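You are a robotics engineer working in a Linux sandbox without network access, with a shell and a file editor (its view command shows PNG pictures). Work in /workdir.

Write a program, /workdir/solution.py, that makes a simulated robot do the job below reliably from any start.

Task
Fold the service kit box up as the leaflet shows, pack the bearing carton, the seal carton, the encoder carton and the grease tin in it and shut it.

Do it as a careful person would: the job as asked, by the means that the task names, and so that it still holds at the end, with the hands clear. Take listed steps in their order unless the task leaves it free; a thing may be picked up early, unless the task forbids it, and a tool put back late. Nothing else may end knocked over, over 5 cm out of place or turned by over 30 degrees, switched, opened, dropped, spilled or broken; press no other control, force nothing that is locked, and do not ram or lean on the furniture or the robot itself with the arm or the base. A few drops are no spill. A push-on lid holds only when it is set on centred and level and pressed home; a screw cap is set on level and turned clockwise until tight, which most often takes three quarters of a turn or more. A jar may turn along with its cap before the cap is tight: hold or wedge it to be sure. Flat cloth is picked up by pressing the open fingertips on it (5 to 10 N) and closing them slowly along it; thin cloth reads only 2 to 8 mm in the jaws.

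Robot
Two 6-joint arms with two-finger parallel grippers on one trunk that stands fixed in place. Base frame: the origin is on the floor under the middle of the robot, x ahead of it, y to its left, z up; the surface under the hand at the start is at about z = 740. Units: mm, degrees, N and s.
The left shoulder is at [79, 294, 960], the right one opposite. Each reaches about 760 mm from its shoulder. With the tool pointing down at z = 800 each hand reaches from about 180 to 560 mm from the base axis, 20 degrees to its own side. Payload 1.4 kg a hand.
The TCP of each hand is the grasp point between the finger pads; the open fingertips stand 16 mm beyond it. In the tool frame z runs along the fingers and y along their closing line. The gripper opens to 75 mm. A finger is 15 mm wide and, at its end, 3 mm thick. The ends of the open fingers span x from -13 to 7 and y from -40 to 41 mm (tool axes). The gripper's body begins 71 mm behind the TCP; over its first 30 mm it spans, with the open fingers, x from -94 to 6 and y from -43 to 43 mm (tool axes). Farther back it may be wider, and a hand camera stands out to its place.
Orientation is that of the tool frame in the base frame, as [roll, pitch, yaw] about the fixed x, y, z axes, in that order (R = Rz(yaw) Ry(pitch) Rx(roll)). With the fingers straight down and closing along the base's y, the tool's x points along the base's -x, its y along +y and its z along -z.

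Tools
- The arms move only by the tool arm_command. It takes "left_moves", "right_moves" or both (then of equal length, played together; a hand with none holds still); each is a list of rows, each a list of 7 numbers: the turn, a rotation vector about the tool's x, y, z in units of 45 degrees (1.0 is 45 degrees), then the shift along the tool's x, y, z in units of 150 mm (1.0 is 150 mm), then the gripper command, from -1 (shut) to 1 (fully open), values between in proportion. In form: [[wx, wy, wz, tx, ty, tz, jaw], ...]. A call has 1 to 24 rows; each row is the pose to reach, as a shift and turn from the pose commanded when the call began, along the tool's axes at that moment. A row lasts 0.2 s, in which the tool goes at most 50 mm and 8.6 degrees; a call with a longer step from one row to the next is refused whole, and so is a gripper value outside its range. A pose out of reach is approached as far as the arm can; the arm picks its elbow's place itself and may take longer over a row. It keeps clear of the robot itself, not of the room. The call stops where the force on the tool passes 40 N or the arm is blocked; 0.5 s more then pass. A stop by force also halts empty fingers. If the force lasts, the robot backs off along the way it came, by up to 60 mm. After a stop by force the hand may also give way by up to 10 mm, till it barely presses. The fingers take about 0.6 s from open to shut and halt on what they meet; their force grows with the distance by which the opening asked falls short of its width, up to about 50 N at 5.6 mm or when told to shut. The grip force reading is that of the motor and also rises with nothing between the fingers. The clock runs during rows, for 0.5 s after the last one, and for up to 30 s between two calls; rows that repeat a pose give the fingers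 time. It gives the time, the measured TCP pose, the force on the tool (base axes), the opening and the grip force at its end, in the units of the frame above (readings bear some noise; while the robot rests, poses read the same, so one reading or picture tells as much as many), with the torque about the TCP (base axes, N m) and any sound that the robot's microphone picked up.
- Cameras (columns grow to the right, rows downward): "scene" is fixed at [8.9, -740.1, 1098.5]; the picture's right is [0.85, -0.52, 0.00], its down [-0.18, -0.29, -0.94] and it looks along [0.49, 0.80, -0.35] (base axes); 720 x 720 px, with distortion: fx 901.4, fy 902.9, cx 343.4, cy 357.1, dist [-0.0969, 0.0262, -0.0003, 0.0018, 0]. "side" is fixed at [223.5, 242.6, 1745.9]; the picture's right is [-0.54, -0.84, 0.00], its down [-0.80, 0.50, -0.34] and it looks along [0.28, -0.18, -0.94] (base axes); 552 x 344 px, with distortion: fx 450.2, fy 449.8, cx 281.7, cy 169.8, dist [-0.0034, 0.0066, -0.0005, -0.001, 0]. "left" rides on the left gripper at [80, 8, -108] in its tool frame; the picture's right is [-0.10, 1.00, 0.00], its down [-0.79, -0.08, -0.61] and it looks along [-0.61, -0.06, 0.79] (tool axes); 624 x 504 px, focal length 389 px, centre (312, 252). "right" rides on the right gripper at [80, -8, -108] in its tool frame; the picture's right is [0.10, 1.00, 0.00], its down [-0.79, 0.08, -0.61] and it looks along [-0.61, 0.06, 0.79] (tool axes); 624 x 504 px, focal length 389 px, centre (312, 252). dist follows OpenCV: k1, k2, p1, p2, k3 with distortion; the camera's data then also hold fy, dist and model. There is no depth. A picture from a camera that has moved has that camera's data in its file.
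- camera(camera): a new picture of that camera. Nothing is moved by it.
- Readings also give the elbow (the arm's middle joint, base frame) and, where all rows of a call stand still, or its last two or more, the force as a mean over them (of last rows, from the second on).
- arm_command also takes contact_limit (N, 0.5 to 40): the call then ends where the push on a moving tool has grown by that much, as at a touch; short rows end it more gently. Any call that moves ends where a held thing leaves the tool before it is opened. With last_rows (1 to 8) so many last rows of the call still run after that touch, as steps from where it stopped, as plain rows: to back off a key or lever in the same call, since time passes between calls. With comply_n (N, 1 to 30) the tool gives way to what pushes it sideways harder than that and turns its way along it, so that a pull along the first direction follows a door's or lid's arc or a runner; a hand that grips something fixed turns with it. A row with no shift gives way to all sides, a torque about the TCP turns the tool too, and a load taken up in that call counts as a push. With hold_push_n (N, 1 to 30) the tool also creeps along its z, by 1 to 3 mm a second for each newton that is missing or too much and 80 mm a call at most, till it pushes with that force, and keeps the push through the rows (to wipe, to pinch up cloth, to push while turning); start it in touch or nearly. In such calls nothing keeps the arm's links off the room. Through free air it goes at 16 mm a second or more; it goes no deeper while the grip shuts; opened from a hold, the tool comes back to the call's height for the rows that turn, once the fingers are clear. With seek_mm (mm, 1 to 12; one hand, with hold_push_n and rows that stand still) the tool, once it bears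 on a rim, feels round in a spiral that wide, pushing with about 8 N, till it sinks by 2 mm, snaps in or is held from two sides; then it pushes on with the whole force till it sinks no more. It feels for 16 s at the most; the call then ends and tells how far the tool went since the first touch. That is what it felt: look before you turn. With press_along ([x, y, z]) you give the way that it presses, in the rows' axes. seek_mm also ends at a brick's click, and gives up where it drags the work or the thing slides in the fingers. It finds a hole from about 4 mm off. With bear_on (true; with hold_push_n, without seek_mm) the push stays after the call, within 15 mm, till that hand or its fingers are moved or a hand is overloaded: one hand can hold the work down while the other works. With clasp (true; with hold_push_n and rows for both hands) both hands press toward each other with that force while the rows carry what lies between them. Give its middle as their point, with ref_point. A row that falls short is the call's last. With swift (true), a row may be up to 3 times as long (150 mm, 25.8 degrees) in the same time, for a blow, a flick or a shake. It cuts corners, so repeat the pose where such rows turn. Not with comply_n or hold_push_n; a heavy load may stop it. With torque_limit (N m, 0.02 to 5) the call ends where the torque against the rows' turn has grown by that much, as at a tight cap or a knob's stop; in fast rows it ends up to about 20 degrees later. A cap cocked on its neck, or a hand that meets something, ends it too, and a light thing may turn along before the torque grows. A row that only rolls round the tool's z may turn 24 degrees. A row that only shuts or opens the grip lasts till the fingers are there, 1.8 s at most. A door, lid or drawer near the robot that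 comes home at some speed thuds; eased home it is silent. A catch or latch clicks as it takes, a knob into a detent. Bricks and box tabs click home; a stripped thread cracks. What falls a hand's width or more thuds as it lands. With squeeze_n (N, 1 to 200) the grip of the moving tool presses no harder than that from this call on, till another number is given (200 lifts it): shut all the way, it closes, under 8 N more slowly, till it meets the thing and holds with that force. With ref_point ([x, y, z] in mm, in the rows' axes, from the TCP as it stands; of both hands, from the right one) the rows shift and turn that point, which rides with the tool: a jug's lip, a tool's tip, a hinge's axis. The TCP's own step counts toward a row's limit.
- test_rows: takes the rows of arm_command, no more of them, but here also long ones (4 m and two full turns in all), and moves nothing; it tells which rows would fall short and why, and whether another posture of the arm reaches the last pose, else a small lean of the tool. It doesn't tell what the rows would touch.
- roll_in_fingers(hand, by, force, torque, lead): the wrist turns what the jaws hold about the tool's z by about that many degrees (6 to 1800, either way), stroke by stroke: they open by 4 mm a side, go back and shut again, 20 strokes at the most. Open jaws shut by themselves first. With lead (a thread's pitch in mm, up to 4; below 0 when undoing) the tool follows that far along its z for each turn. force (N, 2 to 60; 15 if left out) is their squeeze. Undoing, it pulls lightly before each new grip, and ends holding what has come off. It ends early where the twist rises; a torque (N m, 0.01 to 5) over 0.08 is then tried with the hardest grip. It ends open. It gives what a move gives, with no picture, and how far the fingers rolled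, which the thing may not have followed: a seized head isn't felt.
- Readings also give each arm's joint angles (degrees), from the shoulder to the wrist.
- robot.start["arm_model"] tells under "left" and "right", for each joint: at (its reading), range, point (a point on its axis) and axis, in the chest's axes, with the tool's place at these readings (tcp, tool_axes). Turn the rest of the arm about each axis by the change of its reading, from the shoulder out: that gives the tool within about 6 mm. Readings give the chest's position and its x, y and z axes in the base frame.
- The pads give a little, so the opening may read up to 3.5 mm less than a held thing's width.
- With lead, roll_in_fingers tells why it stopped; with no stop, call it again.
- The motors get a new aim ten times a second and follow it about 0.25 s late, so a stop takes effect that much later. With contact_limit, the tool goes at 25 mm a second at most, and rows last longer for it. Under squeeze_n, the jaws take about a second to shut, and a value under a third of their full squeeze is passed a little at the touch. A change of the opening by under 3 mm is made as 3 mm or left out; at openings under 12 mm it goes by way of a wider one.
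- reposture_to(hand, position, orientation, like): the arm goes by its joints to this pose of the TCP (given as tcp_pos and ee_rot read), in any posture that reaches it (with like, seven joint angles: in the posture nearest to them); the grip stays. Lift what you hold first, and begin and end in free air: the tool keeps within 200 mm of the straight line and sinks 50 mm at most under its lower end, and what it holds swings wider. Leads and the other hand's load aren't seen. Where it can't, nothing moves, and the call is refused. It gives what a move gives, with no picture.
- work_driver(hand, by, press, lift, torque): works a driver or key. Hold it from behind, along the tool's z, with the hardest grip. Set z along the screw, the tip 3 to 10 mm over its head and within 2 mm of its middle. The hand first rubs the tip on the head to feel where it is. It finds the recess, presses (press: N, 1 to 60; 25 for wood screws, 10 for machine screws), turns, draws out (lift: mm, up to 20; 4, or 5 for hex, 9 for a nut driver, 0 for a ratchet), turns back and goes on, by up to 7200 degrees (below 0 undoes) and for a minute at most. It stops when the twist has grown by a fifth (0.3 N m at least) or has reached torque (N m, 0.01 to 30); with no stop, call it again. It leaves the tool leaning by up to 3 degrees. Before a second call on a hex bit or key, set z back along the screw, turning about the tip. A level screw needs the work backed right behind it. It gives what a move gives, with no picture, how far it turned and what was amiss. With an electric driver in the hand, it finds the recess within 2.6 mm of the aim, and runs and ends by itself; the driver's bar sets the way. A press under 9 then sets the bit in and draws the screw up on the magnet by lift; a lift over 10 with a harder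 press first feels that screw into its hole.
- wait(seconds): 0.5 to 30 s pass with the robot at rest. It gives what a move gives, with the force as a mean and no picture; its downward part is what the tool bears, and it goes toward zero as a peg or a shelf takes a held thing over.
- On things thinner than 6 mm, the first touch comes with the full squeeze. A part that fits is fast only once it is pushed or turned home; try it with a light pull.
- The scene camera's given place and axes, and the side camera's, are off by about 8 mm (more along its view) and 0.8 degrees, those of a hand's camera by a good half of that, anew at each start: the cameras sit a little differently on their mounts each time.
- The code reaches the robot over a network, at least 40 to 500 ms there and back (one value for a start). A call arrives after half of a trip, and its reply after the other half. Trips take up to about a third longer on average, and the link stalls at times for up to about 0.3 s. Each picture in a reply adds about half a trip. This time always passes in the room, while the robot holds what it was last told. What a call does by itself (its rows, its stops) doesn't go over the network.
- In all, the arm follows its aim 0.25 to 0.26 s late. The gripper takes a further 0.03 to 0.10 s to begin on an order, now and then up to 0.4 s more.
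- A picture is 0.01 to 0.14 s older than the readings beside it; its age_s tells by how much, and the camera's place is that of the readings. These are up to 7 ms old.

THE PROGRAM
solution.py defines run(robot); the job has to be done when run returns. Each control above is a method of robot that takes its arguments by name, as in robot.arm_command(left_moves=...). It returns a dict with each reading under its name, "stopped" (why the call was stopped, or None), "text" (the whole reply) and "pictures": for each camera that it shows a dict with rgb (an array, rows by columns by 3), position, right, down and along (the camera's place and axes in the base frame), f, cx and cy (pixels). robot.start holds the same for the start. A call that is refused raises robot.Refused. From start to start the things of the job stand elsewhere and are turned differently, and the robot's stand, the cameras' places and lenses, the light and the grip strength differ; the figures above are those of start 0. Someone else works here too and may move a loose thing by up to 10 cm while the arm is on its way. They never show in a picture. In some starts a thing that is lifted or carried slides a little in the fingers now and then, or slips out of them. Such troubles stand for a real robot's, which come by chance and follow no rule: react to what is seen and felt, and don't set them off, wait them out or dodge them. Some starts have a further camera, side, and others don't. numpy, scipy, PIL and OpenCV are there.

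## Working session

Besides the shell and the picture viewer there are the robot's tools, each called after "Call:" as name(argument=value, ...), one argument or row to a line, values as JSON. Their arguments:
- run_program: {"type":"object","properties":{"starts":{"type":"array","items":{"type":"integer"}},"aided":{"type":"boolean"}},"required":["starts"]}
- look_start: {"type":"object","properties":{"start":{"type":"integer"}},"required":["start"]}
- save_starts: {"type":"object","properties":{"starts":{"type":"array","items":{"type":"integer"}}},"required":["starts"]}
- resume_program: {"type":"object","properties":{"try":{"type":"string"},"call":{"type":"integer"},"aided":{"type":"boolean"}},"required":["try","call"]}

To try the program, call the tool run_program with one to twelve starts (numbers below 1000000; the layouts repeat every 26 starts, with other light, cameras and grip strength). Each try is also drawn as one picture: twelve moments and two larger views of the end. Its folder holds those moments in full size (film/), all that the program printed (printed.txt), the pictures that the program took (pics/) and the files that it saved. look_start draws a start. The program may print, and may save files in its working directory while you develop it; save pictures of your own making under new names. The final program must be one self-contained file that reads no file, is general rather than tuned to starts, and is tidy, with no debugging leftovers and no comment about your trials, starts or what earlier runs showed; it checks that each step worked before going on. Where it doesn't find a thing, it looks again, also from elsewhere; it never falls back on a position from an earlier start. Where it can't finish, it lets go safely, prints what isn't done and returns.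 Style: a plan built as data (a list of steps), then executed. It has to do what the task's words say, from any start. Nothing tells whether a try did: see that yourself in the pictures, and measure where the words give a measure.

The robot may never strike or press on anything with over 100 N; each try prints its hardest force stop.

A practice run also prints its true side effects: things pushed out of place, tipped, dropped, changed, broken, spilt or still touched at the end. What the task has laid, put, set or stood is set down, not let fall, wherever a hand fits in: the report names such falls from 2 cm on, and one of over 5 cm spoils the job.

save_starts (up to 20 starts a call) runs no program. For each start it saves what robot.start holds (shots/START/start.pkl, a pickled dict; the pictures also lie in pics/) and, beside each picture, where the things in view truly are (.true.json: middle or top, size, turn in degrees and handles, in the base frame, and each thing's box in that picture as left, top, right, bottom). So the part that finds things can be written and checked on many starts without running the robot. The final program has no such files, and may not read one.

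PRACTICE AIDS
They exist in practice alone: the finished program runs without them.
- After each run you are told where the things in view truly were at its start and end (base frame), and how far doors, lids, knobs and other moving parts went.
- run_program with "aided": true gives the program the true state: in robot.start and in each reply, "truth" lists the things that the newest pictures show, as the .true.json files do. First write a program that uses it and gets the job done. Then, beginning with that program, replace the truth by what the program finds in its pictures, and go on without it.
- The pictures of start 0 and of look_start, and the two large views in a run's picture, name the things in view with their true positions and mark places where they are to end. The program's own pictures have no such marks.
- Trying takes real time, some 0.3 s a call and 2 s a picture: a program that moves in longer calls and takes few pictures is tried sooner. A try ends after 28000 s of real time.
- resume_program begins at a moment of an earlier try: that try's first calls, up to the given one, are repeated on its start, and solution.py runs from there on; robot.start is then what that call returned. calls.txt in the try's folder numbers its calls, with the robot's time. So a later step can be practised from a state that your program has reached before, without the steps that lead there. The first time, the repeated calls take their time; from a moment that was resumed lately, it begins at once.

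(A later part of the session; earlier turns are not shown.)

Call:
run_program(
  starts=[47,51,41,39,45,49,26,28,40,30,36,27],
  aided=true,
)

```text
start 47: the program ran to its end; ended at 1830 s after 1058 calls; force stops 0; side effects: none; picture: runs/122_start47/film.png
truly, at the start (base frame, mm): service kit box middle [488.0, -151.0, 741.0], turned -8.0 degrees; bearing carton middle [508.0, -480.0, 748.0], turned -150.0 degrees; service kit box inside top [489.0, -149.0, 743.0], turned -8.0 degrees; seal carton middle [431.0, -436.0, 748.0], turned 121.0 degrees; encoder carton middle [716.0, 341.0, 749.0], turned -3.0 degrees; grease tin middle [418.0, 253.0, 749.0], turned 5.0 degrees; service kit box left back ear middle [386.0, -28.0, 741.0], turned to 0.0 degrees (shut 90.0, open 0.0); service kit box left lid wing middle [412.0, 76.0, 741.0], turned to 0.0 degrees (shut 90.0, open 0.0); service kit box left front ear middle [357.0, -241.0, 741.0], turned to -0.0 degrees (shut 90.0, open 0.0); service kit box left side middle [371.0, -135.0, 741.0], turned to -0.0 degrees (shut 90.0, open 0.0); service kit box front wall middle [473.0, -258.0, 741.0], turned to -0.0 degrees (shut 90.0, open 0.0); service kit box wall top middle [469.0, -288.0, 741.0], turned to -0.0 degrees (shut 90.0, open 0.0); service kit box inner wall middle [465.0, -317.0, 741.0], turned to -0.0 degrees (shut 90.0, open 0.0); service kit box lid middle [518.0, 58.0, 741.0], turned to 0.0 degrees (shut 90.0, open 0.0); service kit box back wall middle [503.0, -44.0, 741.0], turned to -0.0 degrees (shut 90.0, open 0.0); service kit box lid flap middle [531.0, 156.0, 741.0], turned to 0.0 degrees (shut 90.0, open 0.0)
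truly, at the end (base frame, mm): service kit box middle [439.0, -31.0, 741.0], turned 0.0 degrees; bearing carton middle [393.0, -71.0, 751.0], turned -2.0 degrees; service kit box inside top [439.0, -29.0, 743.0], turned 0.0 degrees; seal carton middle [479.0, -57.0, 751.0], turned -89.0 degrees; encoder carton middle [393.0, 6.0, 752.0], turned 0.0 degrees; grease tin middle [479.0, 5.0, 752.0], turned -138.0 degrees; service kit box wall top middle [440.0, -109.0, 795.0], turned to 78.6 degrees (shut 90.0, open 0.0); service kit box front wall middle [440.0, -112.0, 768.0], turned to 89.6 degrees (shut 90.0, open 0.0); service kit box inner wall middle [440.0, -105.0, 770.0], turned to 100.4 degrees (shut 90.0, open 0.0); service kit box lid flap middle [440.0, -101.0, 766.0], turned to 85.2 degrees (shut 90.0, open 0.0); service kit box back wall middle [439.0, 52.0, 768.0], turned to 87.8 degrees (shut 90.0, open 0.0); service kit box left side middle [347.0, -31.0, 768.0], turned to 89.7 degrees (shut 90.0, open 0.0); service kit box left lid wing middle [351.0, -27.0, 771.0], turned to 88.1 degrees (shut 90.0, open 0.0); service kit box lid middle [439.0, -24.0, 791.0], turned to 94.6 degrees (shut 90.0, open 0.0); service kit box right back ear middle [501.0, 48.0, 768.0], turned to 89.8 degrees (shut 90.0, open 0.0); service kit box right lid wing middle [526.0, -26.0, 771.0], turned to 89.2 degrees (shut 90.0, open 0.0)
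truly, parts that move: service kit box left back ear turns from 90 (shut) to 0 (open) degrees: 0 at the start, -36.7 to 155.9 on the way, 89.8 at the end; service kit box left lid wing turns from 90 (shut) to 0 (open) degrees: 0 at the start, 0 to 155.6 on the way, 88.1 at the end; service kit box left front ear turns from 90 (shut) to 0 (open) degrees: -0 at the start, -36.8 to 156.7 on the way, 89.6 at the end; service kit box left side turns from 90 (shut) to 0 (open) degrees: -0 at the start, -0 to 149.5 on the way, 89.7 at the end; service kit box front wall turns from 90 (shut) to 0 (open) degrees: -0 at the start, -0.2 to 90.6 on the way, 89.6 at the end; service kit box wall top turns from 90 (shut) to 0 (open) degrees: -0 at the start, -1 to 83.1 on the way, 78.6 at the end; service kit box inner wall turns from 90 (shut) to 0 (open) degrees: -0 at the start, -0 to 125.5 on the way, 100.4 at the end; service kit box lid turns from 90 (shut) to 0 (open) degrees: 0 at the start, -0.9 to 94.6 on the way, 94.6 at the end

start 51: the program ran to its end; ended at 1774 s after 1084 calls; force stops 0; side effects: none; picture: runs/122_start51/film.png
truly, at the start (base frame, mm): service kit box middle [457.0, -28.0, 741.0], turned 0.0 degrees; bearing carton middle [384.0, -449.0, 748.0], turned -152.0 degrees; service kit box inside top [457.0, -27.0, 743.0], turned 0.0 degrees; seal carton middle [611.0, -319.0, 748.0], turned -27.0 degrees; encoder carton middle [603.0, 352.0, 749.0], turned -13.0 degrees; grease tin middle [466.0, 455.0, 749.0], turned -113.0 degrees; service kit box left back ear middle [339.0, 80.0, 741.0], turned to 0.0 degrees (shut 90.0, open 0.0); service kit box left lid wing middle [350.0, 187.0, 741.0], turned to 0.0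 degrees (shut 90.0, open 0.0); service kit box lid middle [458.0, 183.0, 741.0], turned to 0.0 degrees (shut 90.0, open 0.0); service kit box back wall middle [457.0, 80.0, 741.0], turned to -0.0 degrees (shut 90.0, open 0.0); service kit box left side middle [338.0, -28.0, 741.0], turned to 0.0 degrees (shut 90.0, open 0.0); service kit box lid flap middle [458.0, 281.0, 741.0], turned to 0.0 degrees (shut 90.0, open 0.0); service kit box right lid wing middle [565.0, 186.0, 741.0], turned to 0.0 degrees (shut 90.0, open 0.0); service kit box right back ear middle [575.0, 79.0, 741.0], turned to 0.0 degrees (shut 90.0, open 0.0); service kit box left front ear middle [338.0, -135.0, 741.0], turned to -0.0 degrees (shut 90.0, open 0.0); service kit box inner wall middle [456.0, -196.0, 741.0], turned to -0.0 degrees (shut 90.0, open 0.0)
truly, at the end (base frame, mm): service kit box middle [529.0, 40.0, 741.0], turned 11.0 degrees; bearing carton middle [491.0, 0.0, 751.0], turned 10.0 degrees; service kit box inside top [528.0, 41.0, 743.0], turned 11.0 degrees; seal carton middle [611.0, -319.0, 748.0], turned -27.0 degrees; encoder carton middle [603.0, 352.0, 749.0], turned -13.0 degrees; grease tin middle [466.0, 455.0, 749.0], turned -113.0 degrees; service kit box lid flap middle [481.0, 290.0, 874.0], turned to 59.2 degrees (shut 90.0, open 0.0); service kit box left lid wing middle [408.0, 203.0, 830.0], turned to 86.4 degrees (shut 90.0, open 0.0); service kit box lid middle [493.0, 227.0, 811.0], turned to -0.1 degrees (shut 90.0, open 0.0); service kit box right lid wing middle [580.0, 236.0, 830.0], turned to 91.4 degrees (shut 90.0, open 0.0); service kit box left back ear middle [453.0, 105.0, 768.0], turned to 88.6 degrees (shut 90.0, open 0.0); service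 kit box back wall middle [509.0, 142.0, 756.0], turned to 32.3 degrees (shut 90.0, open 0.0); service kit box right back ear middle [576.0, 129.0, 769.0], turned to 87.7 degrees (shut 90.0, open 0.0); service kit box left side middle [439.0, 22.0, 768.0], turned to 89.5 degrees (shut 90.0, open 0.0); service kit box wall top middle [543.0, -38.0, 795.0], turned to 75.6 degrees (shut 90.0, open 0.0); service kit box front wall middle [544.0, -41.0, 768.0], turned to 89.7 degrees (shut 90.0, open 0.0)
truly, parts that move: service kit box left back ear turns from 90 (shut) to 0 (open) degrees: 0 at the start, -47 to 156.4 on the way, 88.6 at the end; service kit box left lid wing turns from 90 (shut) to 0 (open) degrees: 0 at the start, 0 to 156.5 on the way, 86.4 at the end; service kit box lid turns from 90 (shut) to 0 (open) degrees: 0 at the start, -0.9 to 12.7 on the way, -0.1 at the end; service kit box back wall turns from 90 (shut) to 0 (open) degrees: -0 at the start, -1.5 to 90.5 on the way, 32.3 at the end; service kit box left side turns from 90 (shut) to 0 (open) degrees: 0 at the start, 0 to 152.6 on the way, 89.5 at the end; service kit box lid flap turns from 90 (shut) to 0 (open) degrees: 0 at the start, 0 to 119.3 on the way, 59.2 at the end; service kit box right lid wing turns from 90 (shut) to 0 (open) degrees: 0 at the start, 0 to 169.9 on the way, 91.4 at the end; service kit box right back ear turns from 90 (shut) to 0 (open) degrees: 0 at the start, -12.6 to 149.7 on the way, 87.7 at the end
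pack bearing carton: it is not seen in the box
pack bearing carton: it is not found
pack bearing carton: it is not found
pack bearing carton: it is not found
pack bearing carton: it is not found
pack bearing carton: it is not found

start 41: the program ran to its end; ended at 2051 s after 1211 calls; force stops 0; side effects: none; picture: runs/122_start41/film.png
truly, at the start (base frame, mm): service kit box middle [498.0, 43.0, 741.0], turned -1.0 degrees; bearing carton middle [551.0, -224.0, 748.0], turned 60.0 degrees; service kit box inside top [498.0, 44.0, 743.0], turned -1.0 degrees; seal carton middle [456.0, -417.0, 748.0], turned 165.0 degrees; encoder carton middle [402.0, 362.0, 749.0], turned -109.0 degrees; grease tin middle [523.0, 475.0, 749.0], turned -97.0 degrees; service kit box left back ear middle [382.0, 153.0, 741.0], turned to 0.0 degrees (shut 90.0, open 0.0); service kit box left side middle [380.0, 45.0, 741.0], turned to 0.0 degrees (shut 90.0, open 0.0); service kit box left lid wing middle [395.0, 260.0, 741.0], turned to 0.0 degrees (shut 90.0, open 0.0); service kit box back wall middle [500.0, 151.0, 741.0], turned to -0.0 degrees (shut 90.0, open 0.0); service kit box left front ear middle [378.0, -62.0, 741.0], turned to -0.0 degrees (shut 90.0, open 0.0); service kit box lid middle [503.0, 254.0, 741.0], turned to -0.0 degrees (shut 90.0, open 0.0); service kit box lid flap middle [505.0, 352.0, 741.0], turned to 0.0 degrees (shut 90.0, open 0.0); service kit box front wall middle [496.0, -66.0, 741.0], turned to -0.0 degrees (shut 90.0, open 0.0); service kit box wall top middle [495.0, -95.0, 741.0], turned to -0.0 degrees (shut 90.0, open 0.0); service kit box right back ear middle [618.0, 148.0, 741.0], turned to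 0.0 degrees (shut 90.0, open 0.0)
truly, at the end (base frame, mm): service kit box middle [436.0, -6.0, 741.0], turned 14.0 degrees; bearing carton middle [403.0, -54.0, 751.0], turned -165.0 degrees; service kit box inside top [435.0, -5.0, 743.0], turned 14.0 degrees; seal carton middle [479.0, -28.0, 751.0], turned -76.0 degrees; encoder carton middle [363.0, 409.0, 749.0], turned -128.0 degrees; grease tin middle [523.0, 475.0, 749.0], turned -97.0 degrees; service kit box lid flap middle [372.0, 247.0, 861.0], turned to 67.2 degrees (shut 90.0, open 0.0); service kit box left lid wing middle [305.0, 155.0, 823.0], turned to 87.4 degrees (shut 90.0, open 0.0); service kit box lid middle [388.0, 183.0, 803.0], turned to -1.2 degrees (shut 90.0, open 0.0); service kit box right lid wing middle [475.0, 198.0, 823.0], turned to 88.7 degrees (shut 90.0, open 0.0); service kit box left front ear middle [394.0, -98.0, 768.0], turned to 89.6 degrees (shut 90.0, open 0.0); service kit box wall top middle [455.0, -82.0, 794.0], turned to 93.0 degrees (shut 90.0, open 0.0); service kit box back wall middle [410.0, 95.0, 755.0], turned to 29.3 degrees (shut 90.0, open 0.0); service kit box left back ear middle [356.0, 56.0, 768.0], turned to 87.2 degrees (shut 90.0, open 0.0); service kit box front wall middle [456.0, -86.0, 768.0], turned to 89.5 degrees (shut 90.0, open 0.0); service kit box inner wall middle [454.0, -79.0, 768.0], turned to 86.2 degrees (shut 90.0, open 0.0)
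truly, parts that move: service kit box left back ear turns from 90 (shut) to 0 (open) degrees: 0 at the start, -30.7 to 155.6 on the way, 87.2 at the end; service kit box left side turns from 90 (shut) to 0 (open) degrees: 0 at the start, 0 to 147.9 on the way, 89.6 at the end; service kit box left lid wing turns from 90 (shut) to 0 (open) degrees: 0 at the start, 0 to 155.7 on the way, 87.4 at the end; service kit box back wall turns from 90 (shut) to 0 (open) degrees: -0 at the start, -2.2 to 90.5 on the way, 29.3 at the end; service kit box left front ear turns from 90 (shut) to 0 (open) degrees: -0 at the start, -30.7 to 156.1 on the way, 89.6 at the end; service kit box lid turns from 90 (shut) to 0 (open) degrees: -0 at the start, -1.2 to 12.1 on the way, -1.2 at the end; service kit box lid flap turns from 90 (shut) to 0 (open) degrees: 0 at the start, 0 to 123.9 on the way, 67.2 at the end; service kit box front wall turns from 90 (shut) to 0 (open) degrees: -0 at the start, -0.2 to 90.8 on the way, 89.5 at the end
pack bearing carton: it is not seen in the box
pack bearing carton: it is not where it was
pack bearing carton: it is not where it was
pack bearing carton: it is not where it was
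pack bearing carton: it is not where it was
pack bearing carton: the fingers did not close on it
pack encoder carton: it is out of reach
pack encoder carton: it is out of reach
pack encoder carton: it is out of reach
pack encoder carton: it is out of reach
pack encoder carton: it is out of reach
pack encoder carton: it is out of reach

start 39: the program ran to its end; ended at 2222 s after 1164 calls; force stops 0; side effects: none; picture: runs/122_start39/film.png
truly, at the start (base frame, mm): service kit box middle [534.0, 48.0, 741.0], turned 25.0 degrees; bearing carton middle [588.0, -228.0, 748.0], turned -158.0 degrees; service kit box inside top [533.0, 50.0, 743.0], turned 25.0 degrees; seal carton middle [730.0, -265.0, 748.0], turned -167.0 degrees; encoder carton middle [463.0, 500.0, 749.0], turned -108.0 degrees; grease tin middle [372.0, 420.0, 749.0], turned -127.0 degrees; service kit box left lid wing middle [347.0, 199.0, 741.0], turned to 0.0 degrees (shut 90.0, open 0.0); service kit box left side middle [426.0, -1.0, 741.0], turned to 0.0 degrees (shut 90.0, open 0.0); service kit box left front ear middle [471.0, -98.0, 741.0], turned to -0.0 degrees (shut 90.0, open 0.0); service kit box lid middle [446.0, 241.0, 741.0], turned to 0.0 degrees (shut 90.0, open 0.0); service kit box left back ear middle [382.0, 97.0, 741.0], turned to 0.0 degrees (shut 90.0, open 0.0); service kit box lid flap middle [405.0, 330.0, 741.0], turned to 0.0 degrees (shut 90.0, open 0.0); service kit box back wall middle [489.0, 147.0, 741.0], turned to -0.0 degrees (shut 90.0, open 0.0); service kit box right lid wing middle [542.0, 288.0, 741.0], turned to 0.0 degrees (shut 90.0, open 0.0); service kit box front wall middle [579.0, -50.0, 741.0], turned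 to -0.0 degrees (shut 90.0, open 0.0); service kit box wall top middle [591.0, -77.0, 741.0], turned to -0.0 degrees (shut 90.0, open 0.0)
truly, at the end (base frame, mm): service kit box middle [496.0, 42.0, 741.0], turned 1.0 degrees; bearing carton middle [453.0, 25.0, 751.0], turned -89.0 degrees; service kit box inside top [496.0, 43.0, 743.0], turned 1.0 degrees; seal carton middle [532.0, 26.0, 751.0], turned -91.0 degrees; encoder carton middle [457.0, 76.0, 761.0], turned 92.0 degrees; grease tin middle [534.0, 76.0, 752.0], turned 173.0 degrees; service kit box left back ear middle [432.0, 119.0, 768.0], turned to 89.5 degrees (shut 90.0, open 0.0); service kit box back wall middle [495.0, 124.0, 768.0], turned to 87.8 degrees (shut 90.0, open 0.0); service kit box left lid wing middle [408.0, 44.0, 772.0], turned to 88.0 degrees (shut 90.0, open 0.0); service kit box left side middle [404.0, 40.0, 768.0], turned to 89.6 degrees (shut 90.0, open 0.0); service kit box right back ear middle [557.0, 121.0, 768.0], turned to 90.2 degrees (shut 90.0, open 0.0); service kit box lid middle [496.0, 49.0, 792.0], turned to 94.0 degrees (shut 90.0, open 0.0); service kit box wall top middle [498.0, -37.0, 795.0], turned to 80.8 degrees (shut 90.0, open 0.0); service kit box front wall middle [498.0, -40.0, 768.0], turned to 89.5 degrees (shut 90.0, open 0.0); service kit box inner wall middle [498.0, -33.0, 769.0], turned to 98.3 degrees (shut 90.0, open 0.0); service kit box lid flap middle [498.0, -29.0, 768.0], turned to 85.8 degrees (shut 90.0, open 0.0)
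truly, parts that move: service kit box left lid wing turns from 90 (shut) to 0 (open) degrees: 0 at the start, 0 to 154.6 on the way, 88 at the end; service kit box left side turns from 90 (shut) to 0 (open) degrees: 0 at the start, 0 to 154.4 on the way, 89.6 at the end; service kit box left front ear turns from 90 (shut) to 0 (open) degrees: -0 at the start, -53.7 to 156.1 on the way, 89.6 at the end; service kit box lid turns from 90 (shut) to 0 (open) degrees: 0 at the start, -0.9 to 94 on the way, 94 at the end; service kit box left back ear turns from 90 (shut) to 0 (open) degrees: 0 at the start, -53.7 to 155.5 on the way, 89.5 at the end; service kit box lid flap turns from 90 (shut) to 0 (open) degrees: 0 at the start, 0 to 127.5 on the way, 85.8 at the end; service kit box back wall turns from 90 (shut) to 0 (open) degrees: -0 at the start, -2.4 to 90.5 on the way, 87.8 at the end; service kit box right lid wing turns from 90 (shut) to 0 (open) degrees: 0 at the start, 0 to 167.2 on the way, 92.2 at the end
pack bearing carton: it is not seen in the box
pack seal carton: the fingers did not close on it
pack seal carton: it is not seen in the box

start 45: the program ran to its end; ended at 1950 s after 1088 calls; force stops 2, the hardest at 40 N; side effects: none; picture: runs/122_start45/film.png
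truly, at the start (base frame, mm): service kit box middle [408.0, -65.0, 741.0], turned 6.0 degrees; bearing carton middle [395.0, -310.0, 748.0], turned -80.0 degrees; service kit box inside top [408.0, -63.0, 743.0], turned 6.0 degrees; seal carton middle [577.0, -257.0, 748.0], turned -75.0 degrees; encoder carton middle [544.0, 314.0, 749.0], turned -78.0 degrees; grease tin middle [342.0, 326.0, 749.0], turned -146.0 degrees; service kit box lid flap middle [378.0, 243.0, 741.0], turned to 0.0 degrees (shut 90.0, open 0.0); service kit box inner wall middle [424.0, -232.0, 741.0], turned to -0.0 degrees (shut 90.0, open 0.0); service kit box wall top middle [421.0, -202.0, 741.0], turned to -0.0 degrees (shut 90.0, open 0.0); service kit box left front ear middle [301.0, -183.0, 741.0], turned to -0.0 degrees (shut 90.0, open 0.0); service kit box lid middle [387.0, 145.0, 741.0], turned to 0.0 degrees (shut 90.0, open 0.0); service kit box left lid wing middle [280.0, 138.0, 741.0], turned to 0.0 degrees (shut 90.0, open 0.0); service kit box front wall middle [418.0, -173.0, 741.0], turned to -0.0 degrees (shut 90.0, open 0.0); service kit box right lid wing middle [494.0, 159.0, 741.0], turned to 0.0 degrees (shut 90.0, open 0.0)
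truly, at the end (base frame, mm): service kit box middle [387.0, -75.0, 741.0], turned -1.0 degrees; bearing carton middle [342.0, -108.0, 751.0], turned 89.0 degrees; service kit box inside top [387.0, -73.0, 743.0], turned -1.0 degrees; seal carton middle [425.0, -106.0, 751.0], turned -1.0 degrees; encoder carton middle [347.0, -39.0, 752.0], turned 0.0 degrees; grease tin middle [426.0, -38.0, 752.0], turned -177.0 degrees; service kit box wall top middle [386.0, -154.0, 795.0], turned to 80.7 degrees (shut 90.0, open 0.0); service kit box front wall middle [386.0, -157.0, 768.0], turned to 89.5 degrees (shut 90.0, open 0.0); service kit box inner wall middle [386.0, -150.0, 769.0], turned to 98.5 degrees (shut 90.0, open 0.0); service kit box lid flap middle [386.0, -145.0, 767.0], turned to 85.4 degrees (shut 90.0, open 0.0); service kit box lid middle [387.0, -68.0, 792.0], turned to 94.4 degrees (shut 90.0, open 0.0); service kit box left side middle [295.0, -74.0, 768.0], turned to 89.7 degrees (shut 90.0, open 0.0); service kit box left lid wing middle [299.0, -70.0, 771.0], turned to 88.1 degrees (shut 90.0, open 0.0); service kit box right lid wing middle [473.0, -71.0, 771.0], turned to 92.3 degrees (shut 90.0, open 0.0); service kit box right side middle [479.0, -76.0, 768.0], turned to 89.7 degrees (shut 90.0, open 0.0); service kit box back wall middle [388.0, 8.0, 768.0], turned to 87.8 degrees (shut 90.0, open 0.0)
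truly, parts that move: service kit box lid flap turns from 90 (shut) to 0 (open) degrees: 0 at the start, 0 to 127.6 on the way, 85.4 at the end; service kit box inner wall turns from 90 (shut) to 0 (open) degrees: -0 at the start, -0.6 to 124 on the way, 98.5 at the end; service kit box wall top turns from 90 (shut) to 0 (open) degrees: -0 at the start, -0.7 to 85.5 on the way, 80.7 at the end; service kit box left front ear turns from 90 (shut) to 0 (open) degrees: -0 at the start, -19.2 to 156.3 on the way, 89.6 at the end; service kit box lid turns from 90 (shut) to 0 (open) degrees: 0 at the start, -1 to 94.4 on the way, 94.4 at the end; service kit box left lid wing turns from 90 (shut) to 0 (open) degrees: 0 at the start, 0 to 151.9 on the way, 88.1 at the end; service kit box front wall turns from 90 (shut) to 0 (open) degrees: -0 at the start, -0.2 to 90.6 on the way, 89.5 at the end; service kit box right lid wing turns from 90 (shut) to 0 (open) degrees: 0 at the start, 0 to 168.9 on the way, 92.3 at the end

start 49: the program ran to its end; ended at 1911 s after 945 calls; force stops 0; side effects: none; picture: runs/122_start49/film.png
truly, at the start (base frame, mm): service kit box middle [449.0, 16.0, 741.0], turned 37.0 degrees; bearing carton middle [413.0, -463.0, 748.0], turned 133.0 degrees; service kit box inside top [448.0, 18.0, 743.0], turned 37.0 degrees; seal carton middle [473.0, -262.0, 748.0], turned 158.0 degrees; encoder carton middle [347.0, 398.0, 749.0], turned 69.0 degrees; grease tin middle [577.0, 384.0, 749.0], turned -87.0 degrees; service kit box left side middle [355.0, -55.0, 741.0], turned to 0.0 degrees (shut 90.0, open 0.0); service kit box left back ear middle [290.0, 30.0, 741.0], turned to 0.0 degrees (shut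 90.0, open 0.0); service kit box left front ear middle [420.0, -141.0, 741.0], turned to -0.0 degrees (shut 90.0, open 0.0); service kit box left lid wing middle [233.0, 122.0, 741.0], turned to 0.0 degrees (shut 90.0, open 0.0); service kit box back wall middle [383.0, 102.0, 741.0], turned to -0.0 degrees (shut 90.0, open 0.0); service kit box lid flap middle [261.0, 263.0, 741.0], turned to 0.0 degrees (shut 90.0, open 0.0); service kit box front wall middle [514.0, -70.0, 741.0], turned to -0.0 degrees (shut 90.0, open 0.0); service kit box right lid wing middle [404.0, 252.0, 741.0], turned to 0.0 degrees (shut 90.0, open 0.0); service kit box wall top middle [532.0, -94.0, 741.0], turned to -0.0 degrees (shut 90.0, open 0.0); service kit box inner wall middle [550.0, -117.0, 741.0], turned to -0.0 degrees (shut 90.0, open 0.0)
truly, at the end (base frame, mm): service kit box middle [412.0, -35.0, 741.0], turned 1.0 degrees; bearing carton middle [370.0, -72.0, 751.0], turned -179.0 degrees; service kit box inside top [412.0, -33.0, 743.0], turned 1.0 degrees; seal carton middle [449.0, -67.0, 751.0], turned -89.0 degrees; encoder carton middle [369.0, -2.0, 752.0], turned -88.0 degrees; grease tin middle [449.0, 4.0, 752.0], turned 171.0 degrees; service kit box wall top middle [414.0, -113.0, 795.0], turned to 75.2 degrees (shut 90.0, open 0.0); service kit box front wall middle [414.0, -117.0, 768.0], turned to 89.7 degrees (shut 90.0, open 0.0); service kit box inner wall middle [414.0, -110.0, 770.0], turned to 103.8 degrees (shut 90.0, open 0.0); service kit box lid flap middle [414.0, -105.0, 766.0], turned to 85.3 degrees (shut 90.0, open 0.0); service kit box lid middle [412.0, -28.0, 791.0], turned to 94.5 degrees (shut 90.0, open 0.0); service kit box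 left side middle [320.0, -37.0, 768.0], turned to 89.7 degrees (shut 90.0, open 0.0); service kit box left back ear middle [348.0, 42.0, 768.0], turned to 89.5 degrees (shut 90.0, open 0.0); service kit box left lid wing middle [327.0, -32.0, 771.0], turned to 94.7 degrees (shut 90.0, open 0.0); service kit box back wall middle [410.0, 48.0, 768.0], turned to 87.8 degrees (shut 90.0, open 0.0); service kit box right back ear middle [472.0, 45.0, 768.0], turned to 89.9 degrees (shut 90.0, open 0.0)
truly, parts that move: service kit box left side turns from 90 (shut) to 0 (open) degrees: 0 at the start, 0 to 143.7 on the way, 89.7 at the end; service kit box left back ear turns from 90 (shut) to 0 (open) degrees: 0 at the start, -20.5 to 155 on the way, 89.5 at the end; service kit box left front ear turns from 90 (shut) to 0 (open) degrees: -0 at the start, -20.5 to 156.6 on the way, 89.6 at the end; service kit box left lid wing turns from 90 (shut) to 0 (open) degrees: 0 at the start, 0 to 169.9 on the way, 94.7 at the end; service kit box back wall turns from 90 (shut) to 0 (open) degrees: -0 at the start, -1.1 to 90.5 on the way, 87.8 at the end; service kit box lid flap turns from 90 (shut) to 0 (open) degrees: 0 at the start, 0 to 125.3 on the way, 85.3 at the end; service kit box front wall turns from 90 (shut) to 0 (open) degrees: -0 at the start, -0.3 to 90.6 on the way, 89.7 at the end; service kit box right lid wing turns from 90 (shut) to 0 (open) degrees: 0 at the start, 0 to 170.6 on the way, 94.9 at the end

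start 26: the program ran to its end; ended at 1668 s after 985 calls; force stops 1, the hardest at 40 N; side effects: none; picture: runs/122_start26/film.png
truly, at the start (base frame, mm): service kit box middle [486.0, -14.0, 741.0], turned -12.0 degrees; bearing carton middle [465.0, -266.0, 748.0], turned -118.0 degrees; service kit box inside top [486.0, -12.0, 743.0], turned -12.0 degrees; seal carton middle [378.0, -371.0, 748.0], turned 101.0 degrees; encoder carton middle [453.0, 384.0, 749.0], turned -117.0 degrees; grease tin middle [716.0, 294.0, 749.0], turned -147.0 degrees; service kit box left back ear middle [393.0, 116.0, 741.0], turned to 0.0 degrees (shut 90.0, open 0.0); service kit box left front ear middle [347.0, -94.0, 741.0], turned to -0.0 degrees (shut 90.0, open 0.0); service kit box inner wall middle [450.0, -178.0, 741.0], turned to -0.0 degrees (shut 90.0, open 0.0); service kit box wall top middle [456.0, -149.0, 741.0], turned to -0.0 degrees (shut 90.0, open 0.0); service kit box front wall middle [463.0, -120.0, 741.0], turned to -0.0 degrees (shut 90.0, open 0.0); service kit box left side middle [370.0, 11.0, 741.0], turned to 0.0 degrees (shut 90.0, open 0.0); service kit box left lid wing middle [427.0, 219.0, 741.0], turned to 0.0 degrees (shut 90.0, open 0.0); service kit box back wall middle [509.0, 92.0, 741.0], turned to -0.0 degrees (shut 90.0, open 0.0); service kit box right front ear middle [578.0, -144.0, 741.0], turned to -0.0 degrees (shut 90.0, open 0.0); service kit box lid middle [531.0, 193.0, 741.0], turned to 0.0 degrees (shut 90.0, open 0.0)
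truly, at the end (base frame, mm): service kit box middle [469.0, -32.0, 741.0], turned 0.0 degrees; bearing carton middle [426.0, -68.0, 751.0], turned 1.0 degrees; service kit box inside top [469.0, -30.0, 743.0], turned 0.0 degrees; seal carton middle [505.0, -63.0, 751.0], turned -179.0 degrees; encoder carton middle [426.0, 2.0, 752.0], turned 90.0 degrees; grease tin middle [507.0, 7.0, 752.0], turned -147.0 degrees; service kit box wall top middle [470.0, -110.0, 795.0], turned to 75.2 degrees (shut 90.0, open 0.0); service kit box front wall middle [470.0, -113.0, 768.0], turned to 89.7 degrees (shut 90.0, open 0.0); service kit box inner wall middle [470.0, -106.0, 770.0], turned to 103.8 degrees (shut 90.0, open 0.0); service kit box lid flap middle [470.0, -103.0, 766.0], turned to 87.7 degrees (shut 90.0, open 0.0); service kit box left back ear middle [406.0, 46.0, 768.0], turned to 89.6 degrees (shut 90.0, open 0.0); service kit box left side middle [378.0, -32.0, 768.0], turned to 89.5 degrees (shut 90.0, open 0.0); service kit box left lid wing middle [382.0, -30.0, 771.0], turned to 88.0 degrees (shut 90.0, open 0.0); service kit box back wall middle [469.0, 50.0, 768.0], turned to 89.9 degrees (shut 90.0, open 0.0); service kit box lid middle [469.0, -27.0, 791.0], turned to 92.5 degrees (shut 90.0, open 0.0); service kit box right back ear middle [531.0, 47.0, 768.0], turned to 89.8 degrees (shut 90.0, open 0.0)
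truly, parts that move: service kit box left back ear turns from 90 (shut) to 0 (open) degrees: 0 at the start, -36.4 to 155.8 on the way, 89.6 at the end; service kit box left front ear turns from 90 (shut) to 0 (open) degrees: -0 at the start, -36.5 to 156 on the way, 89.6 at the end; service kit box inner wall turns from 90 (shut) to 0 (open) degrees: -0 at the start, -0.3 to 124.8 on the way, 103.8 at the end; service kit box wall top turns from 90 (shut) to 0 (open) degrees: -0 at the start, -1.3 to 80.5 on the way, 75.2 at the end; service kit box front wall turns from 90 (shut) to 0 (open) degrees: -0 at the start, -0.2 to 90.6 on the way, 89.7 at the end; service kit box left side turns from 90 (shut) to 0 (open) degrees: 0 at the start, 0 to 149.4 on the way, 89.5 at the end; service kit box left lid wing turns from 90 (shut) to 0 (open) degrees: 0 at the start, 0 to 152.7 on the way, 88 at the end; service kit box back wall turns from 90 (shut) to 0 (open) degrees: -0 at the start, -2.5 to 90.5 on the way, 89.9 at the end
fold wing+: stopped in row 4 (left hand): the force on the tool passed its limit at 40 N (the readings are from after the stop); the commanded pose is now the measured one

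start 28: the program ran to its end; ended at 2112 s after 976 calls; force stops 0; side effects: none; picture: runs/122_start28/film.png
truly, at the start (base frame, mm): service kit box middle [494.0, -39.0, 741.0], turned 17.0 degrees; bearing carton middle [428.0, -493.0, 748.0], turned -107.0 degrees; service kit box inside top [493.0, -37.0, 743.0], turned 17.0 degrees; seal carton middle [619.0, -381.0, 748.0], turned 171.0 degrees; encoder carton middle [453.0, 408.0, 749.0], turned -44.0 degrees; grease tin middle [605.0, 320.0, 749.0], turned -2.0 degrees; service kit box left front ear middle [412.0, -176.0, 741.0], turned to -0.0 degrees (shut 90.0, open 0.0); service kit box left side middle [381.0, -73.0, 741.0], turned to 0.0 degrees (shut 90.0, open 0.0); service kit box left lid wing middle [328.0, 135.0, 741.0], turned to 0.0 degrees (shut 90.0, open 0.0); service kit box front wall middle [525.0, -143.0, 741.0], turned to -0.0 degrees (shut 90.0, open 0.0); service kit box left back ear middle [350.0, 29.0, 741.0], turned to 0.0 degrees (shut 90.0, open 0.0); service kit box wall top middle [534.0, -171.0, 741.0], turned to -0.0 degrees (shut 90.0, open 0.0); service kit box inner wall middle [543.0, -199.0, 741.0], turned to -0.0 degrees (shut 90.0, open 0.0); service kit box lid middle [432.0, 163.0, 741.0], turned to 0.0 degrees (shut 90.0, open 0.0); service kit box lid flap middle [403.0, 257.0, 741.0], turned to 0.0 degrees (shut 90.0, open 0.0); service kit box back wall middle [462.0, 65.0, 741.0], turned to -0.0 degrees (shut 90.0, open 0.0)
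truly, at the end (base frame, mm): service kit box middle [408.0, 4.0, 741.0], turned 16.0 degrees; grease tin middle [433.0, 56.0, 752.0], turned -62.0 degrees; service kit box wall top middle [429.0, -71.0, 795.0], turned to 81.8 degrees (shut 90.0, open 0.0); service kit box back wall middle [385.0, 84.0, 768.0], turned to 87.8 degrees (shut 90.0, open 0.0); service kit box right back ear middle [446.0, 97.0, 768.0], turned to 89.8 degrees (shut 90.0, open 0.0); service kit box front wall middle [430.0, -74.0, 768.0], turned to 89.5 degrees (shut 90.0, open 0.0); service kit box inner wall middle [428.0, -68.0, 769.0], turned to 97.3 degrees (shut 90.0, open 0.0); service kit box lid flap middle [427.0, -63.0, 766.0], turned to 85.1 degrees (shut 90.0, open 0.0); service kit box lid middle [406.0, 11.0, 791.0], turned to 94.7 degrees (shut 90.0, open 0.0); service kit box left side middle [319.0, -21.0, 768.0], turned to 89.7 degrees (shut 90.0, open 0.0); service kit box left lid wing middle [324.0, -15.0, 771.0], turned to 94.9 degrees (shut 90.0, open 0.0); service kit box right lid wing middle [490.0, 33.0, 771.0], turned to 90.6 degrees (shut 90.0, open 0.0); service kit box right side middle [496.0, 29.0, 768.0], turned to 89.7 degrees (shut 90.0, open 0.0)
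truly, parts that move: service kit box left front ear turns from 90 (shut) to 0 (open) degrees: -0 at the start, -58.7 to 156.4 on the way, 89.6 at the end; service kit box left side turns from 90 (shut) to 0 (open) degrees: 0 at the start, 0 to 155.7 on the way, 89.7 at the end; service kit box left lid wing turns from 90 (shut) to 0 (open) degrees: 0 at the start, 0 to 168.7 on the way, 94.9 at the end; service kit box front wall turns from 90 (shut) to 0 (open) degrees: -0 at the start, -0.2 to 91.1 on the way, 89.5 at the end; service kit box left back ear turns from 90 (shut) to 0 (open) degrees: 0 at the start, -58.6 to 156 on the way, 89.6 at the end; service kit box wall top turns from 90 (shut) to 0 (open) degrees: -0 at the start, -0.3 to 86.6 on the way, 81.8 at the end; service kit box inner wall turns from 90 (shut) to 0 (open) degrees: -0 at the start, -0 to 125.5 on the way, 97.3 at the end; service kit box lid turns from 90 (shut) to 0 (open) degrees: 0 at the start, -0.8 to 94.7 on the way, 94.7 at the end
pack bearing carton: it is not seen in the box

start 40: the program ran to its end; ended at 1855 s after 1082 calls; force stops 0; side effects: none; picture: runs/122_start40/film.png
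truly, at the start (base frame, mm): service kit box middle [469.0, -101.0, 741.0], turned -8.0 degrees; bearing carton middle [482.0, -379.0, 748.0], turned 46.0 degrees; service kit box inside top [470.0, -99.0, 743.0], turned -8.0 degrees; seal carton middle [766.0, -225.0, 748.0], turned -146.0 degrees; encoder carton middle [486.0, 433.0, 749.0], turned -159.0 degrees; grease tin middle [501.0, 300.0, 749.0], turned 55.0 degrees; service kit box left lid wing middle [394.0, 127.0, 741.0], turned to 0.0 degrees (shut 90.0, open 0.0); service kit box left front ear middle [337.0, -190.0, 741.0], turned to -0.0 degrees (shut 90.0, open 0.0); service kit box left side middle [352.0, -84.0, 741.0], turned to 0.0 degrees (shut 90.0, open 0.0); service kit box left back ear middle [368.0, 22.0, 741.0], turned to 0.0 degrees (shut 90.0, open 0.0); service kit box lid middle [500.0, 108.0, 741.0], turned to 0.0 degrees (shut 90.0, open 0.0); service kit box lid flap middle [514.0, 206.0, 741.0], turned to 0.0 degrees (shut 90.0, open 0.0); service kit box front wall middle [454.0, -208.0, 741.0], turned to -0.0 degrees (shut 90.0, open 0.0); service kit box back wall middle [485.0, 6.0, 741.0], turned to -0.0 degrees (shut 90.0, open 0.0); service kit box wall top middle [450.0, -238.0, 741.0], turned to -0.0 degrees (shut 90.0, open 0.0); service kit box inner wall middle [445.0, -267.0, 741.0], turned to -0.0 degrees (shut 90.0, open 0.0)
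truly, at the end (base frame, mm): service kit box middle [451.0, -72.0, 741.0], turned 1.0 degrees; bearing carton middle [408.0, -114.0, 751.0], turned 2.0 degrees; service kit box inside top [451.0, -71.0, 743.0], turned 1.0 degrees; seal carton middle [486.0, -113.0, 751.0], turned -88.0 degrees; encoder carton middle [410.0, -39.0, 752.0], turned 92.0 degrees; grease tin middle [496.0, -32.0, 752.0], turned 70.0 degrees; service kit box wall top middle [452.0, -151.0, 795.0], turned to 83.3 degrees (shut 90.0, open 0.0); service kit box front wall middle [453.0, -154.0, 768.0], turned to 89.5 degrees (shut 90.0, open 0.0); service kit box inner wall middle [452.0, -147.0, 769.0], turned to 95.9 degrees (shut 90.0, open 0.0); service kit box lid flap middle [452.0, -143.0, 766.0], turned to 85.4 degrees (shut 90.0, open 0.0); service kit box left side middle [359.0, -74.0, 768.0], turned to 89.6 degrees (shut 90.0, open 0.0); service kit box left lid wing middle [364.0, -70.0, 771.0], turned to 91.5 degrees (shut 90.0, open 0.0); service kit box lid middle [451.0, -66.0, 791.0], turned to 94.4 degrees (shut 90.0, open 0.0); service kit box right lid wing middle [536.0, -66.0, 771.0], turned to 93.9 degrees (shut 90.0, open 0.0); service kit box left back ear middle [387.0, 5.0, 768.0], turned to 89.5 degrees (shut 90.0, open 0.0); service kit box right side middle [542.0, -71.0, 768.0], turned to 89.7 degrees (shut 90.0, open 0.0)
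truly, parts that move: service kit box left lid wing turns from 90 (shut) to 0 (open) degrees: 0 at the start, 0 to 161.7 on the way, 91.5 at the end; service kit box left front ear turns from 90 (shut) to 0 (open) degrees: -0 at the start, -72.8 to 156 on the way, 89.6 at the end; service kit box left side turns from 90 (shut) to 0 (open) degrees: 0 at the start, 0 to 159.6 on the way, 89.6 at the end; service kit box left back ear turns from 90 (shut) to 0 (open) degrees: 0 at the start, -72.8 to 156.6 on the way, 89.5 at the end; service kit box lid turns from 90 (shut) to 0 (open) degrees: 0 at the start, -0.9 to 94.4 on the way, 94.4 at the end; service kit box lid flap turns from 90 (shut) to 0 (open) degrees: 0 at the start, 0 to 112.6 on the way, 85.4 at the end; service kit box front wall turns from 90 (shut) to 0 (open) degrees: -0 at the start, -0.2 to 90.6 on the way, 89.5 at the end; service kit box back wall turns from 90 (shut) to 0 (open) degrees: -0 at the start, -1.4 to 90.5 on the way, 88.1 at the end
pack bearing carton: stopped in row 3 (right hand): the held thing left the tool; the commanded pose is now the measured one

start 30: the program ran to its end; ended at 1626 s after 927 calls; force stops 1, the hardest at 40 N; side effects: none; picture: runs/122_start30/film.png
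truly, at the start (base frame, mm): service kit box middle [397.0, 138.0, 741.0], turned 179.0 degrees; bearing carton middle [406.0, -265.0, 748.0], turned -160.0 degrees; service kit box inside top [397.0, 136.0, 743.0], turned 179.0 degrees; seal carton middle [612.0, -259.0, 748.0], turned -100.0 degrees; encoder carton middle [432.0, 418.0, 749.0], turned 36.0 degrees; grease tin middle [567.0, 480.0, 749.0], turned -174.0 degrees; service kit box right lid wing middle [284.0, -74.0, 741.0], turned to 0.0 degrees (shut 90.0, open 0.0); service kit box right back ear middle [276.0, 34.0, 741.0], turned to 0.0 degrees (shut 90.0, open 0.0); service kit box lid middle [392.0, -73.0, 741.0], turned to 0.0 degrees (shut 90.0, open 0.0); service kit box right front ear middle [282.0, 249.0, 741.0], turned to -0.0 degrees (shut 90.0, open 0.0); service kit box back wall middle [394.0, 30.0, 741.0], turned to -0.0 degrees (shut 90.0, open 0.0); service kit box front wall middle [400.0, 246.0, 741.0], turned to -0.0 degrees (shut 90.0, open 0.0); service kit box wall top middle [400.0, 276.0, 741.0], turned to -0.0 degrees (shut 90.0, open 0.0); service kit box right side middle [279.0, 141.0, 741.0], turned to 0.0 degrees (shut 90.0, open 0.0); service kit box lid flap middle [389.0, -172.0, 741.0], turned to 0.0 degrees (shut 90.0, open 0.0); service kit box inner wall middle [401.0, 306.0, 741.0], turned to -0.0 degrees (shut 90.0, open 0.0)
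truly, at the end (base frame, mm): service kit box middle [488.0, -4.0, 741.0], turned 163.0 degrees; bearing carton middle [537.0, 14.0, 751.0], turned 161.0 degrees; service kit box inside top [488.0, -6.0, 743.0], turned 163.0 degrees; seal carton middle [455.0, 33.0, 751.0], turned -17.0 degrees; encoder carton middle [513.0, -43.0, 752.0], turned -17.0 degrees; grease tin middle [435.0, -21.0, 752.0], turned 65.0 degrees; service kit box right back ear middle [406.0, -62.0, 768.0], turned to 89.8 degrees (shut 90.0, open 0.0); service kit box back wall middle [465.0, -84.0, 768.0], turned to 87.8 degrees (shut 90.0, open 0.0); service kit box wall top middle [511.0, 71.0, 795.0], turned to 81.2 degrees (shut 90.0, open 0.0); service kit box left back ear middle [526.0, -97.0, 768.0], turned to 89.7 degrees (shut 90.0, open 0.0); service kit box front wall middle [512.0, 74.0, 768.0], turned to 89.5 degrees (shut 90.0, open 0.0); service kit box inner wall middle [510.0, 67.0, 769.0], turned to 98.0 degrees (shut 90.0, open 0.0); service kit box right side middle [401.0, 22.0, 768.0], turned to 89.7 degrees (shut 90.0, open 0.0); service kit box right lid wing middle [403.0, 16.0, 771.0], turned to 88.1 degrees (shut 90.0, open 0.0); service kit box lid flap middle [508.0, 63.0, 766.0], turned to 85.1 degrees (shut 90.0, open 0.0); service kit box lid middle [486.0, -11.0, 791.0], turned to 94.7 degrees (shut 90.0, open 0.0)
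truly, parts that move: service kit box right lid wing turns from 90 (shut) to 0 (open) degrees: 0 at the start, 0 to 159.9 on the way, 88.1 at the end; service kit box right back ear turns from 90 (shut) to 0 (open) degrees: 0 at the start, -20.6 to 155.7 on the way, 89.8 at the end; service kit box lid turns from 90 (shut) to 0 (open) degrees: 0 at the start, -0.9 to 94.7 on the way, 94.7 at the end; service kit box right front ear turns from 90 (shut) to 0 (open) degrees: -0 at the start, -20.6 to 155.9 on the way, 89.6 at the end; service kit box back wall turns from 90 (shut) to 0 (open) degrees: -0 at the start, -2.9 to 90.5 on the way, 87.8 at the end; service kit box front wall turns from 90 (shut) to 0 (open) degrees: -0 at the start, -0.4 to 90.6 on the way, 89.5 at the end; service kit box wall top turns from 90 (shut) to 0 (open) degrees: -0 at the start, -0.7 to 86.6 on the way, 81.2 at the end; service kit box right side turns from 90 (shut) to 0 (open) degrees: 0 at the start, 0 to 144 on the way, 89.7 at the end
pinch wing+: stopped in row 3 (right hand): the force on the tool passed its limit at 40 N (the readings are from after the stop); the commanded pose is now the measured one

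start 36: the program ran to its end; ended at 2740 s after 1418 calls; force stops 0; side effects: none; picture: runs/122_start36/film.png
truly, at the start (base frame, mm): service kit box middle [391.0, 46.0, 741.0], turned -156.0 degrees; bearing carton middle [677.0, -140.0, 748.0], turned 113.0 degrees; service kit box inside top [392.0, 44.0, 743.0], turned -156.0 degrees; seal carton middle [285.0, -174.0, 748.0], turned -100.0 degrees; encoder carton middle [573.0, 440.0, 749.0], turned -153.0 degrees; grease tin middle [453.0, 411.0, 749.0], turned 47.0 degrees; service kit box right back ear middle [326.0, -100.0, 741.0], turned to 0.0 degrees (shut 90.0, open 0.0); service kit box right side middle [283.0, -1.0, 741.0], turned to 0.0 degrees (shut 90.0, open 0.0); service kit box back wall middle [434.0, -53.0, 741.0], turned to -0.0 degrees (shut 90.0, open 0.0); service kit box right lid wing middle [378.0, -194.0, 741.0], turned to 0.0 degrees (shut 90.0, open 0.0); service kit box lid middle [475.0, -148.0, 741.0], turned to 0.0 degrees (shut 90.0, open 0.0); service kit box right front ear middle [240.0, 97.0, 741.0], turned to -0.0 degrees (shut 90.0, open 0.0); service kit box front wall middle [348.0, 145.0, 741.0], turned to -0.0 degrees (shut 90.0, open 0.0); service kit box left back ear middle [542.0, -6.0, 741.0], turned to 0.0 degrees (shut 90.0, open 0.0); service kit box lid flap middle [515.0, -238.0, 741.0], turned to 0.0 degrees (shut 90.0, open 0.0); service kit box left side middle [499.0, 93.0, 741.0], turned to 0.0 degrees (shut 90.0, open 0.0)
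truly, at the end (base frame, mm): service kit box middle [384.0, 240.0, 741.0], turned -158.0 degrees; bearing carton middle [402.0, 294.0, 751.0], turned -156.0 degrees; service kit box inside top [384.0, 238.0, 743.0], turned -158.0 degrees; seal carton middle [276.0, -476.0, 748.0], turned -97.0 degrees; encoder carton middle [432.0, 225.0, 752.0], turned 112.0 degrees; grease tin middle [355.0, 185.0, 752.0], turned -35.0 degrees; service kit box wall top middle [354.0, 312.0, 795.0], turned to 75.6 degrees (shut 90.0, open 0.0); service kit box lid flap middle [357.0, 305.0, 790.0], turned to 95.0 degrees (shut 90.0, open 0.0); service kit box lid middle [386.0, 235.0, 803.0], turned to 83.4 degrees (shut 90.0, open 0.0); service kit box inner wall middle [355.0, 309.0, 770.0], turned to 103.3 degrees (shut 90.0, open 0.0); service kit box front wall middle [352.0, 315.0, 768.0], turned to 89.7 degrees (shut 90.0, open 0.0); service kit box right lid wing middle [285.0, 196.0, 806.0], turned to -6.7 degrees (shut 90.0, open 0.0); service kit box left lid wing middle [464.0, 273.0, 783.0], turned to 89.1 degrees (shut 90.0, open 0.0); service kit box right side middle [299.0, 205.0, 768.0], turned to 89.1 degrees (shut 90.0, open 0.0); service kit box left side middle [468.0, 274.0, 768.0], turned to 91.4 degrees (shut 90.0, open 0.0); service kit box back wall middle [415.0, 164.0, 768.0], turned to 89.9 degrees (shut 90.0, open 0.0)
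truly, parts that move: service kit box right back ear turns from 90 (shut) to 0 (open) degrees: 0 at the start, -12.9 to 155.2 on the way, 89.8 at the end; service kit box right side turns from 90 (shut) to 0 (open) degrees: 0 at the start, 0 to 142.5 on the way, 89.1 at the end; service kit box back wall turns from 90 (shut) to 0 (open) degrees: -0 at the start, -2 to 90.8 on the way, 89.9 at the end; service kit box right lid wing turns from 90 (shut) to 0 (open) degrees: 0 at the start, -13.1 to 117.1 on the way, -6.7 at the end; service kit box lid turns from 90 (shut) to 0 (open) degrees: 0 at the start, -1 to 91.7 on the way, 83.4 at the end; service kit box right front ear turns from 90 (shut) to 0 (open) degrees: -0 at the start, -12.9 to 156.8 on the way, 89.9 at the end; service kit box front wall turns from 90 (shut) to 0 (open) degrees: -0 at the start, -0.2 to 90.6 on the way, 89.7 at the end; service kit box left back ear turns from 90 (shut) to 0 (open) degrees: 0 at the start, -16.4 to 158.2 on the way, 90.6 at the end
pack encoder carton: the fingers did not close on it
pack encoder carton: it has moved
pack encoder carton: it has moved
pack encoder carton: it has moved
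pack encoder carton: it has moved
shut lid: the box does not look as it should
shut lid: it did not stay shut
shut lid: it did not stay shut
shut lid: it did not stay shut

start 27: the program ran to its end; ended at 1926 s after 1074 calls; force stops 0; side effects: none; picture: runs/122_start27/film.png
truly, at the start (base frame, mm): service kit box middle [367.0, -51.0, 741.0], turned 17.0 degrees; bearing carton middle [413.0, -451.0, 748.0], turned -45.0 degrees; service kit box inside top [367.0, -49.0, 743.0], turned 17.0 degrees; seal carton middle [423.0, -371.0, 748.0], turned 164.0 degrees; encoder carton middle [377.0, 376.0, 749.0], turned -57.0 degrees; grease tin middle [490.0, 183.0, 749.0], turned 72.0 degrees; service kit box left front ear middle [286.0, -188.0, 741.0], turned to -0.0 degrees (shut 90.0, open 0.0); service kit box inner wall middle [416.0, -211.0, 741.0], turned to -0.0 degrees (shut 90.0, open 0.0); service kit box wall top middle [408.0, -183.0, 741.0], turned to -0.0 degrees (shut 90.0, open 0.0); service kit box front wall middle [399.0, -154.0, 741.0], turned to -0.0 degrees (shut 90.0, open 0.0); service kit box left back ear middle [223.0, 18.0, 741.0], turned to 0.0 degrees (shut 90.0, open 0.0); service kit box back wall middle [336.0, 53.0, 741.0], turned to -0.0 degrees (shut 90.0, open 0.0); service kit box left side middle [254.0, -85.0, 741.0], turned to 0.0 degrees (shut 90.0, open 0.0); service kit box left lid wing middle [202.0, 123.0, 741.0], turned to 0.0 degrees (shut 90.0, open 0.0); service kit box lid middle [306.0, 151.0, 741.0], turned to -0.0 degrees (shut 90.0, open 0.0); service kit box right front ear middle [512.0, -119.0, 741.0], turned to -0.0 degrees (shut 90.0, open 0.0)
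truly, at the end (base frame, mm): service kit box middle [366.0, -70.0, 741.0], turned 0.0 degrees; bearing carton middle [321.0, -102.0, 751.0], turned 90.0 degrees; service kit box inside top [366.0, -69.0, 743.0], turned 0.0 degrees; seal carton middle [402.0, -98.0, 751.0], turned -179.0 degrees; encoder carton middle [327.0, -35.0, 752.0], turned -89.0 degrees; grease tin middle [406.0, -31.0, 752.0], turned 17.0 degrees; service kit box wall top middle [367.0, -149.0, 795.0], turned to 81.0 degrees (shut 90.0, open 0.0); service kit box front wall middle [367.0, -152.0, 768.0], turned to 89.5 degrees (shut 90.0, open 0.0); service kit box inner wall middle [367.0, -145.0, 769.0], turned to 98.2 degrees (shut 90.0, open 0.0); service kit box lid flap middle [367.0, -140.0, 766.0], turned to 85.4 degrees (shut 90.0, open 0.0); service kit box lid middle [366.0, -63.0, 791.0], turned to 94.5 degrees (shut 90.0, open 0.0); service kit box left side middle [275.0, -71.0, 768.0], turned to 89.6 degrees (shut 90.0, open 0.0); service kit box left lid wing middle [279.0, -67.0, 771.0], turned to 89.4 degrees (shut 90.0, open 0.0); service kit box right lid wing middle [453.0, -65.0, 771.0], turned to 90.9 degrees (shut 90.0, open 0.0); service kit box right side middle [458.0, -69.0, 768.0], turned to 89.7 degrees (shut 90.0, open 0.0); service kit box back wall middle [366.0, 12.0, 768.0], turned to 87.9 degrees (shut 90.0, open 0.0)
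truly, parts that move: service kit box left front ear turns from 90 (shut) to 0 (open) degrees: -0 at the start, -35.7 to 156.3 on the way, 89.6 at the end; service kit box inner wall turns from 90 (shut) to 0 (open) degrees: -0 at the start, -0.2 to 129.8 on the way, 98.2 at the end; service kit box wall top turns from 90 (shut) to 0 (open) degrees: -0 at the start, -0.9 to 87.4 on the way, 81 at the end; service kit box front wall turns from 90 (shut) to 0 (open) degrees: -0 at the start, -0.2 to 90.6 on the way, 89.5 at the end; service kit box left back ear turns from 90 (shut) to 0 (open) degrees: 0 at the start, -39.8 to 155.5 on the way, 89.5 at the end; service kit box back wall turns from 90 (shut) to 0 (open) degrees: -0 at the start, -1.6 to 90.5 on the way, 87.9 at the end; service kit box left side turns from 90 (shut) to 0 (open) degrees: 0 at the start, 0 to 149.9 on the way, 89.6 at the end; service kit box left lid wing turns from 90 (shut) to 0 (open) degrees: 0 at the start, 0 to 162.6 on the way, 89.4 at the end
pinch side+: the box does not look as it should
press side-: the box does not look as it should
```

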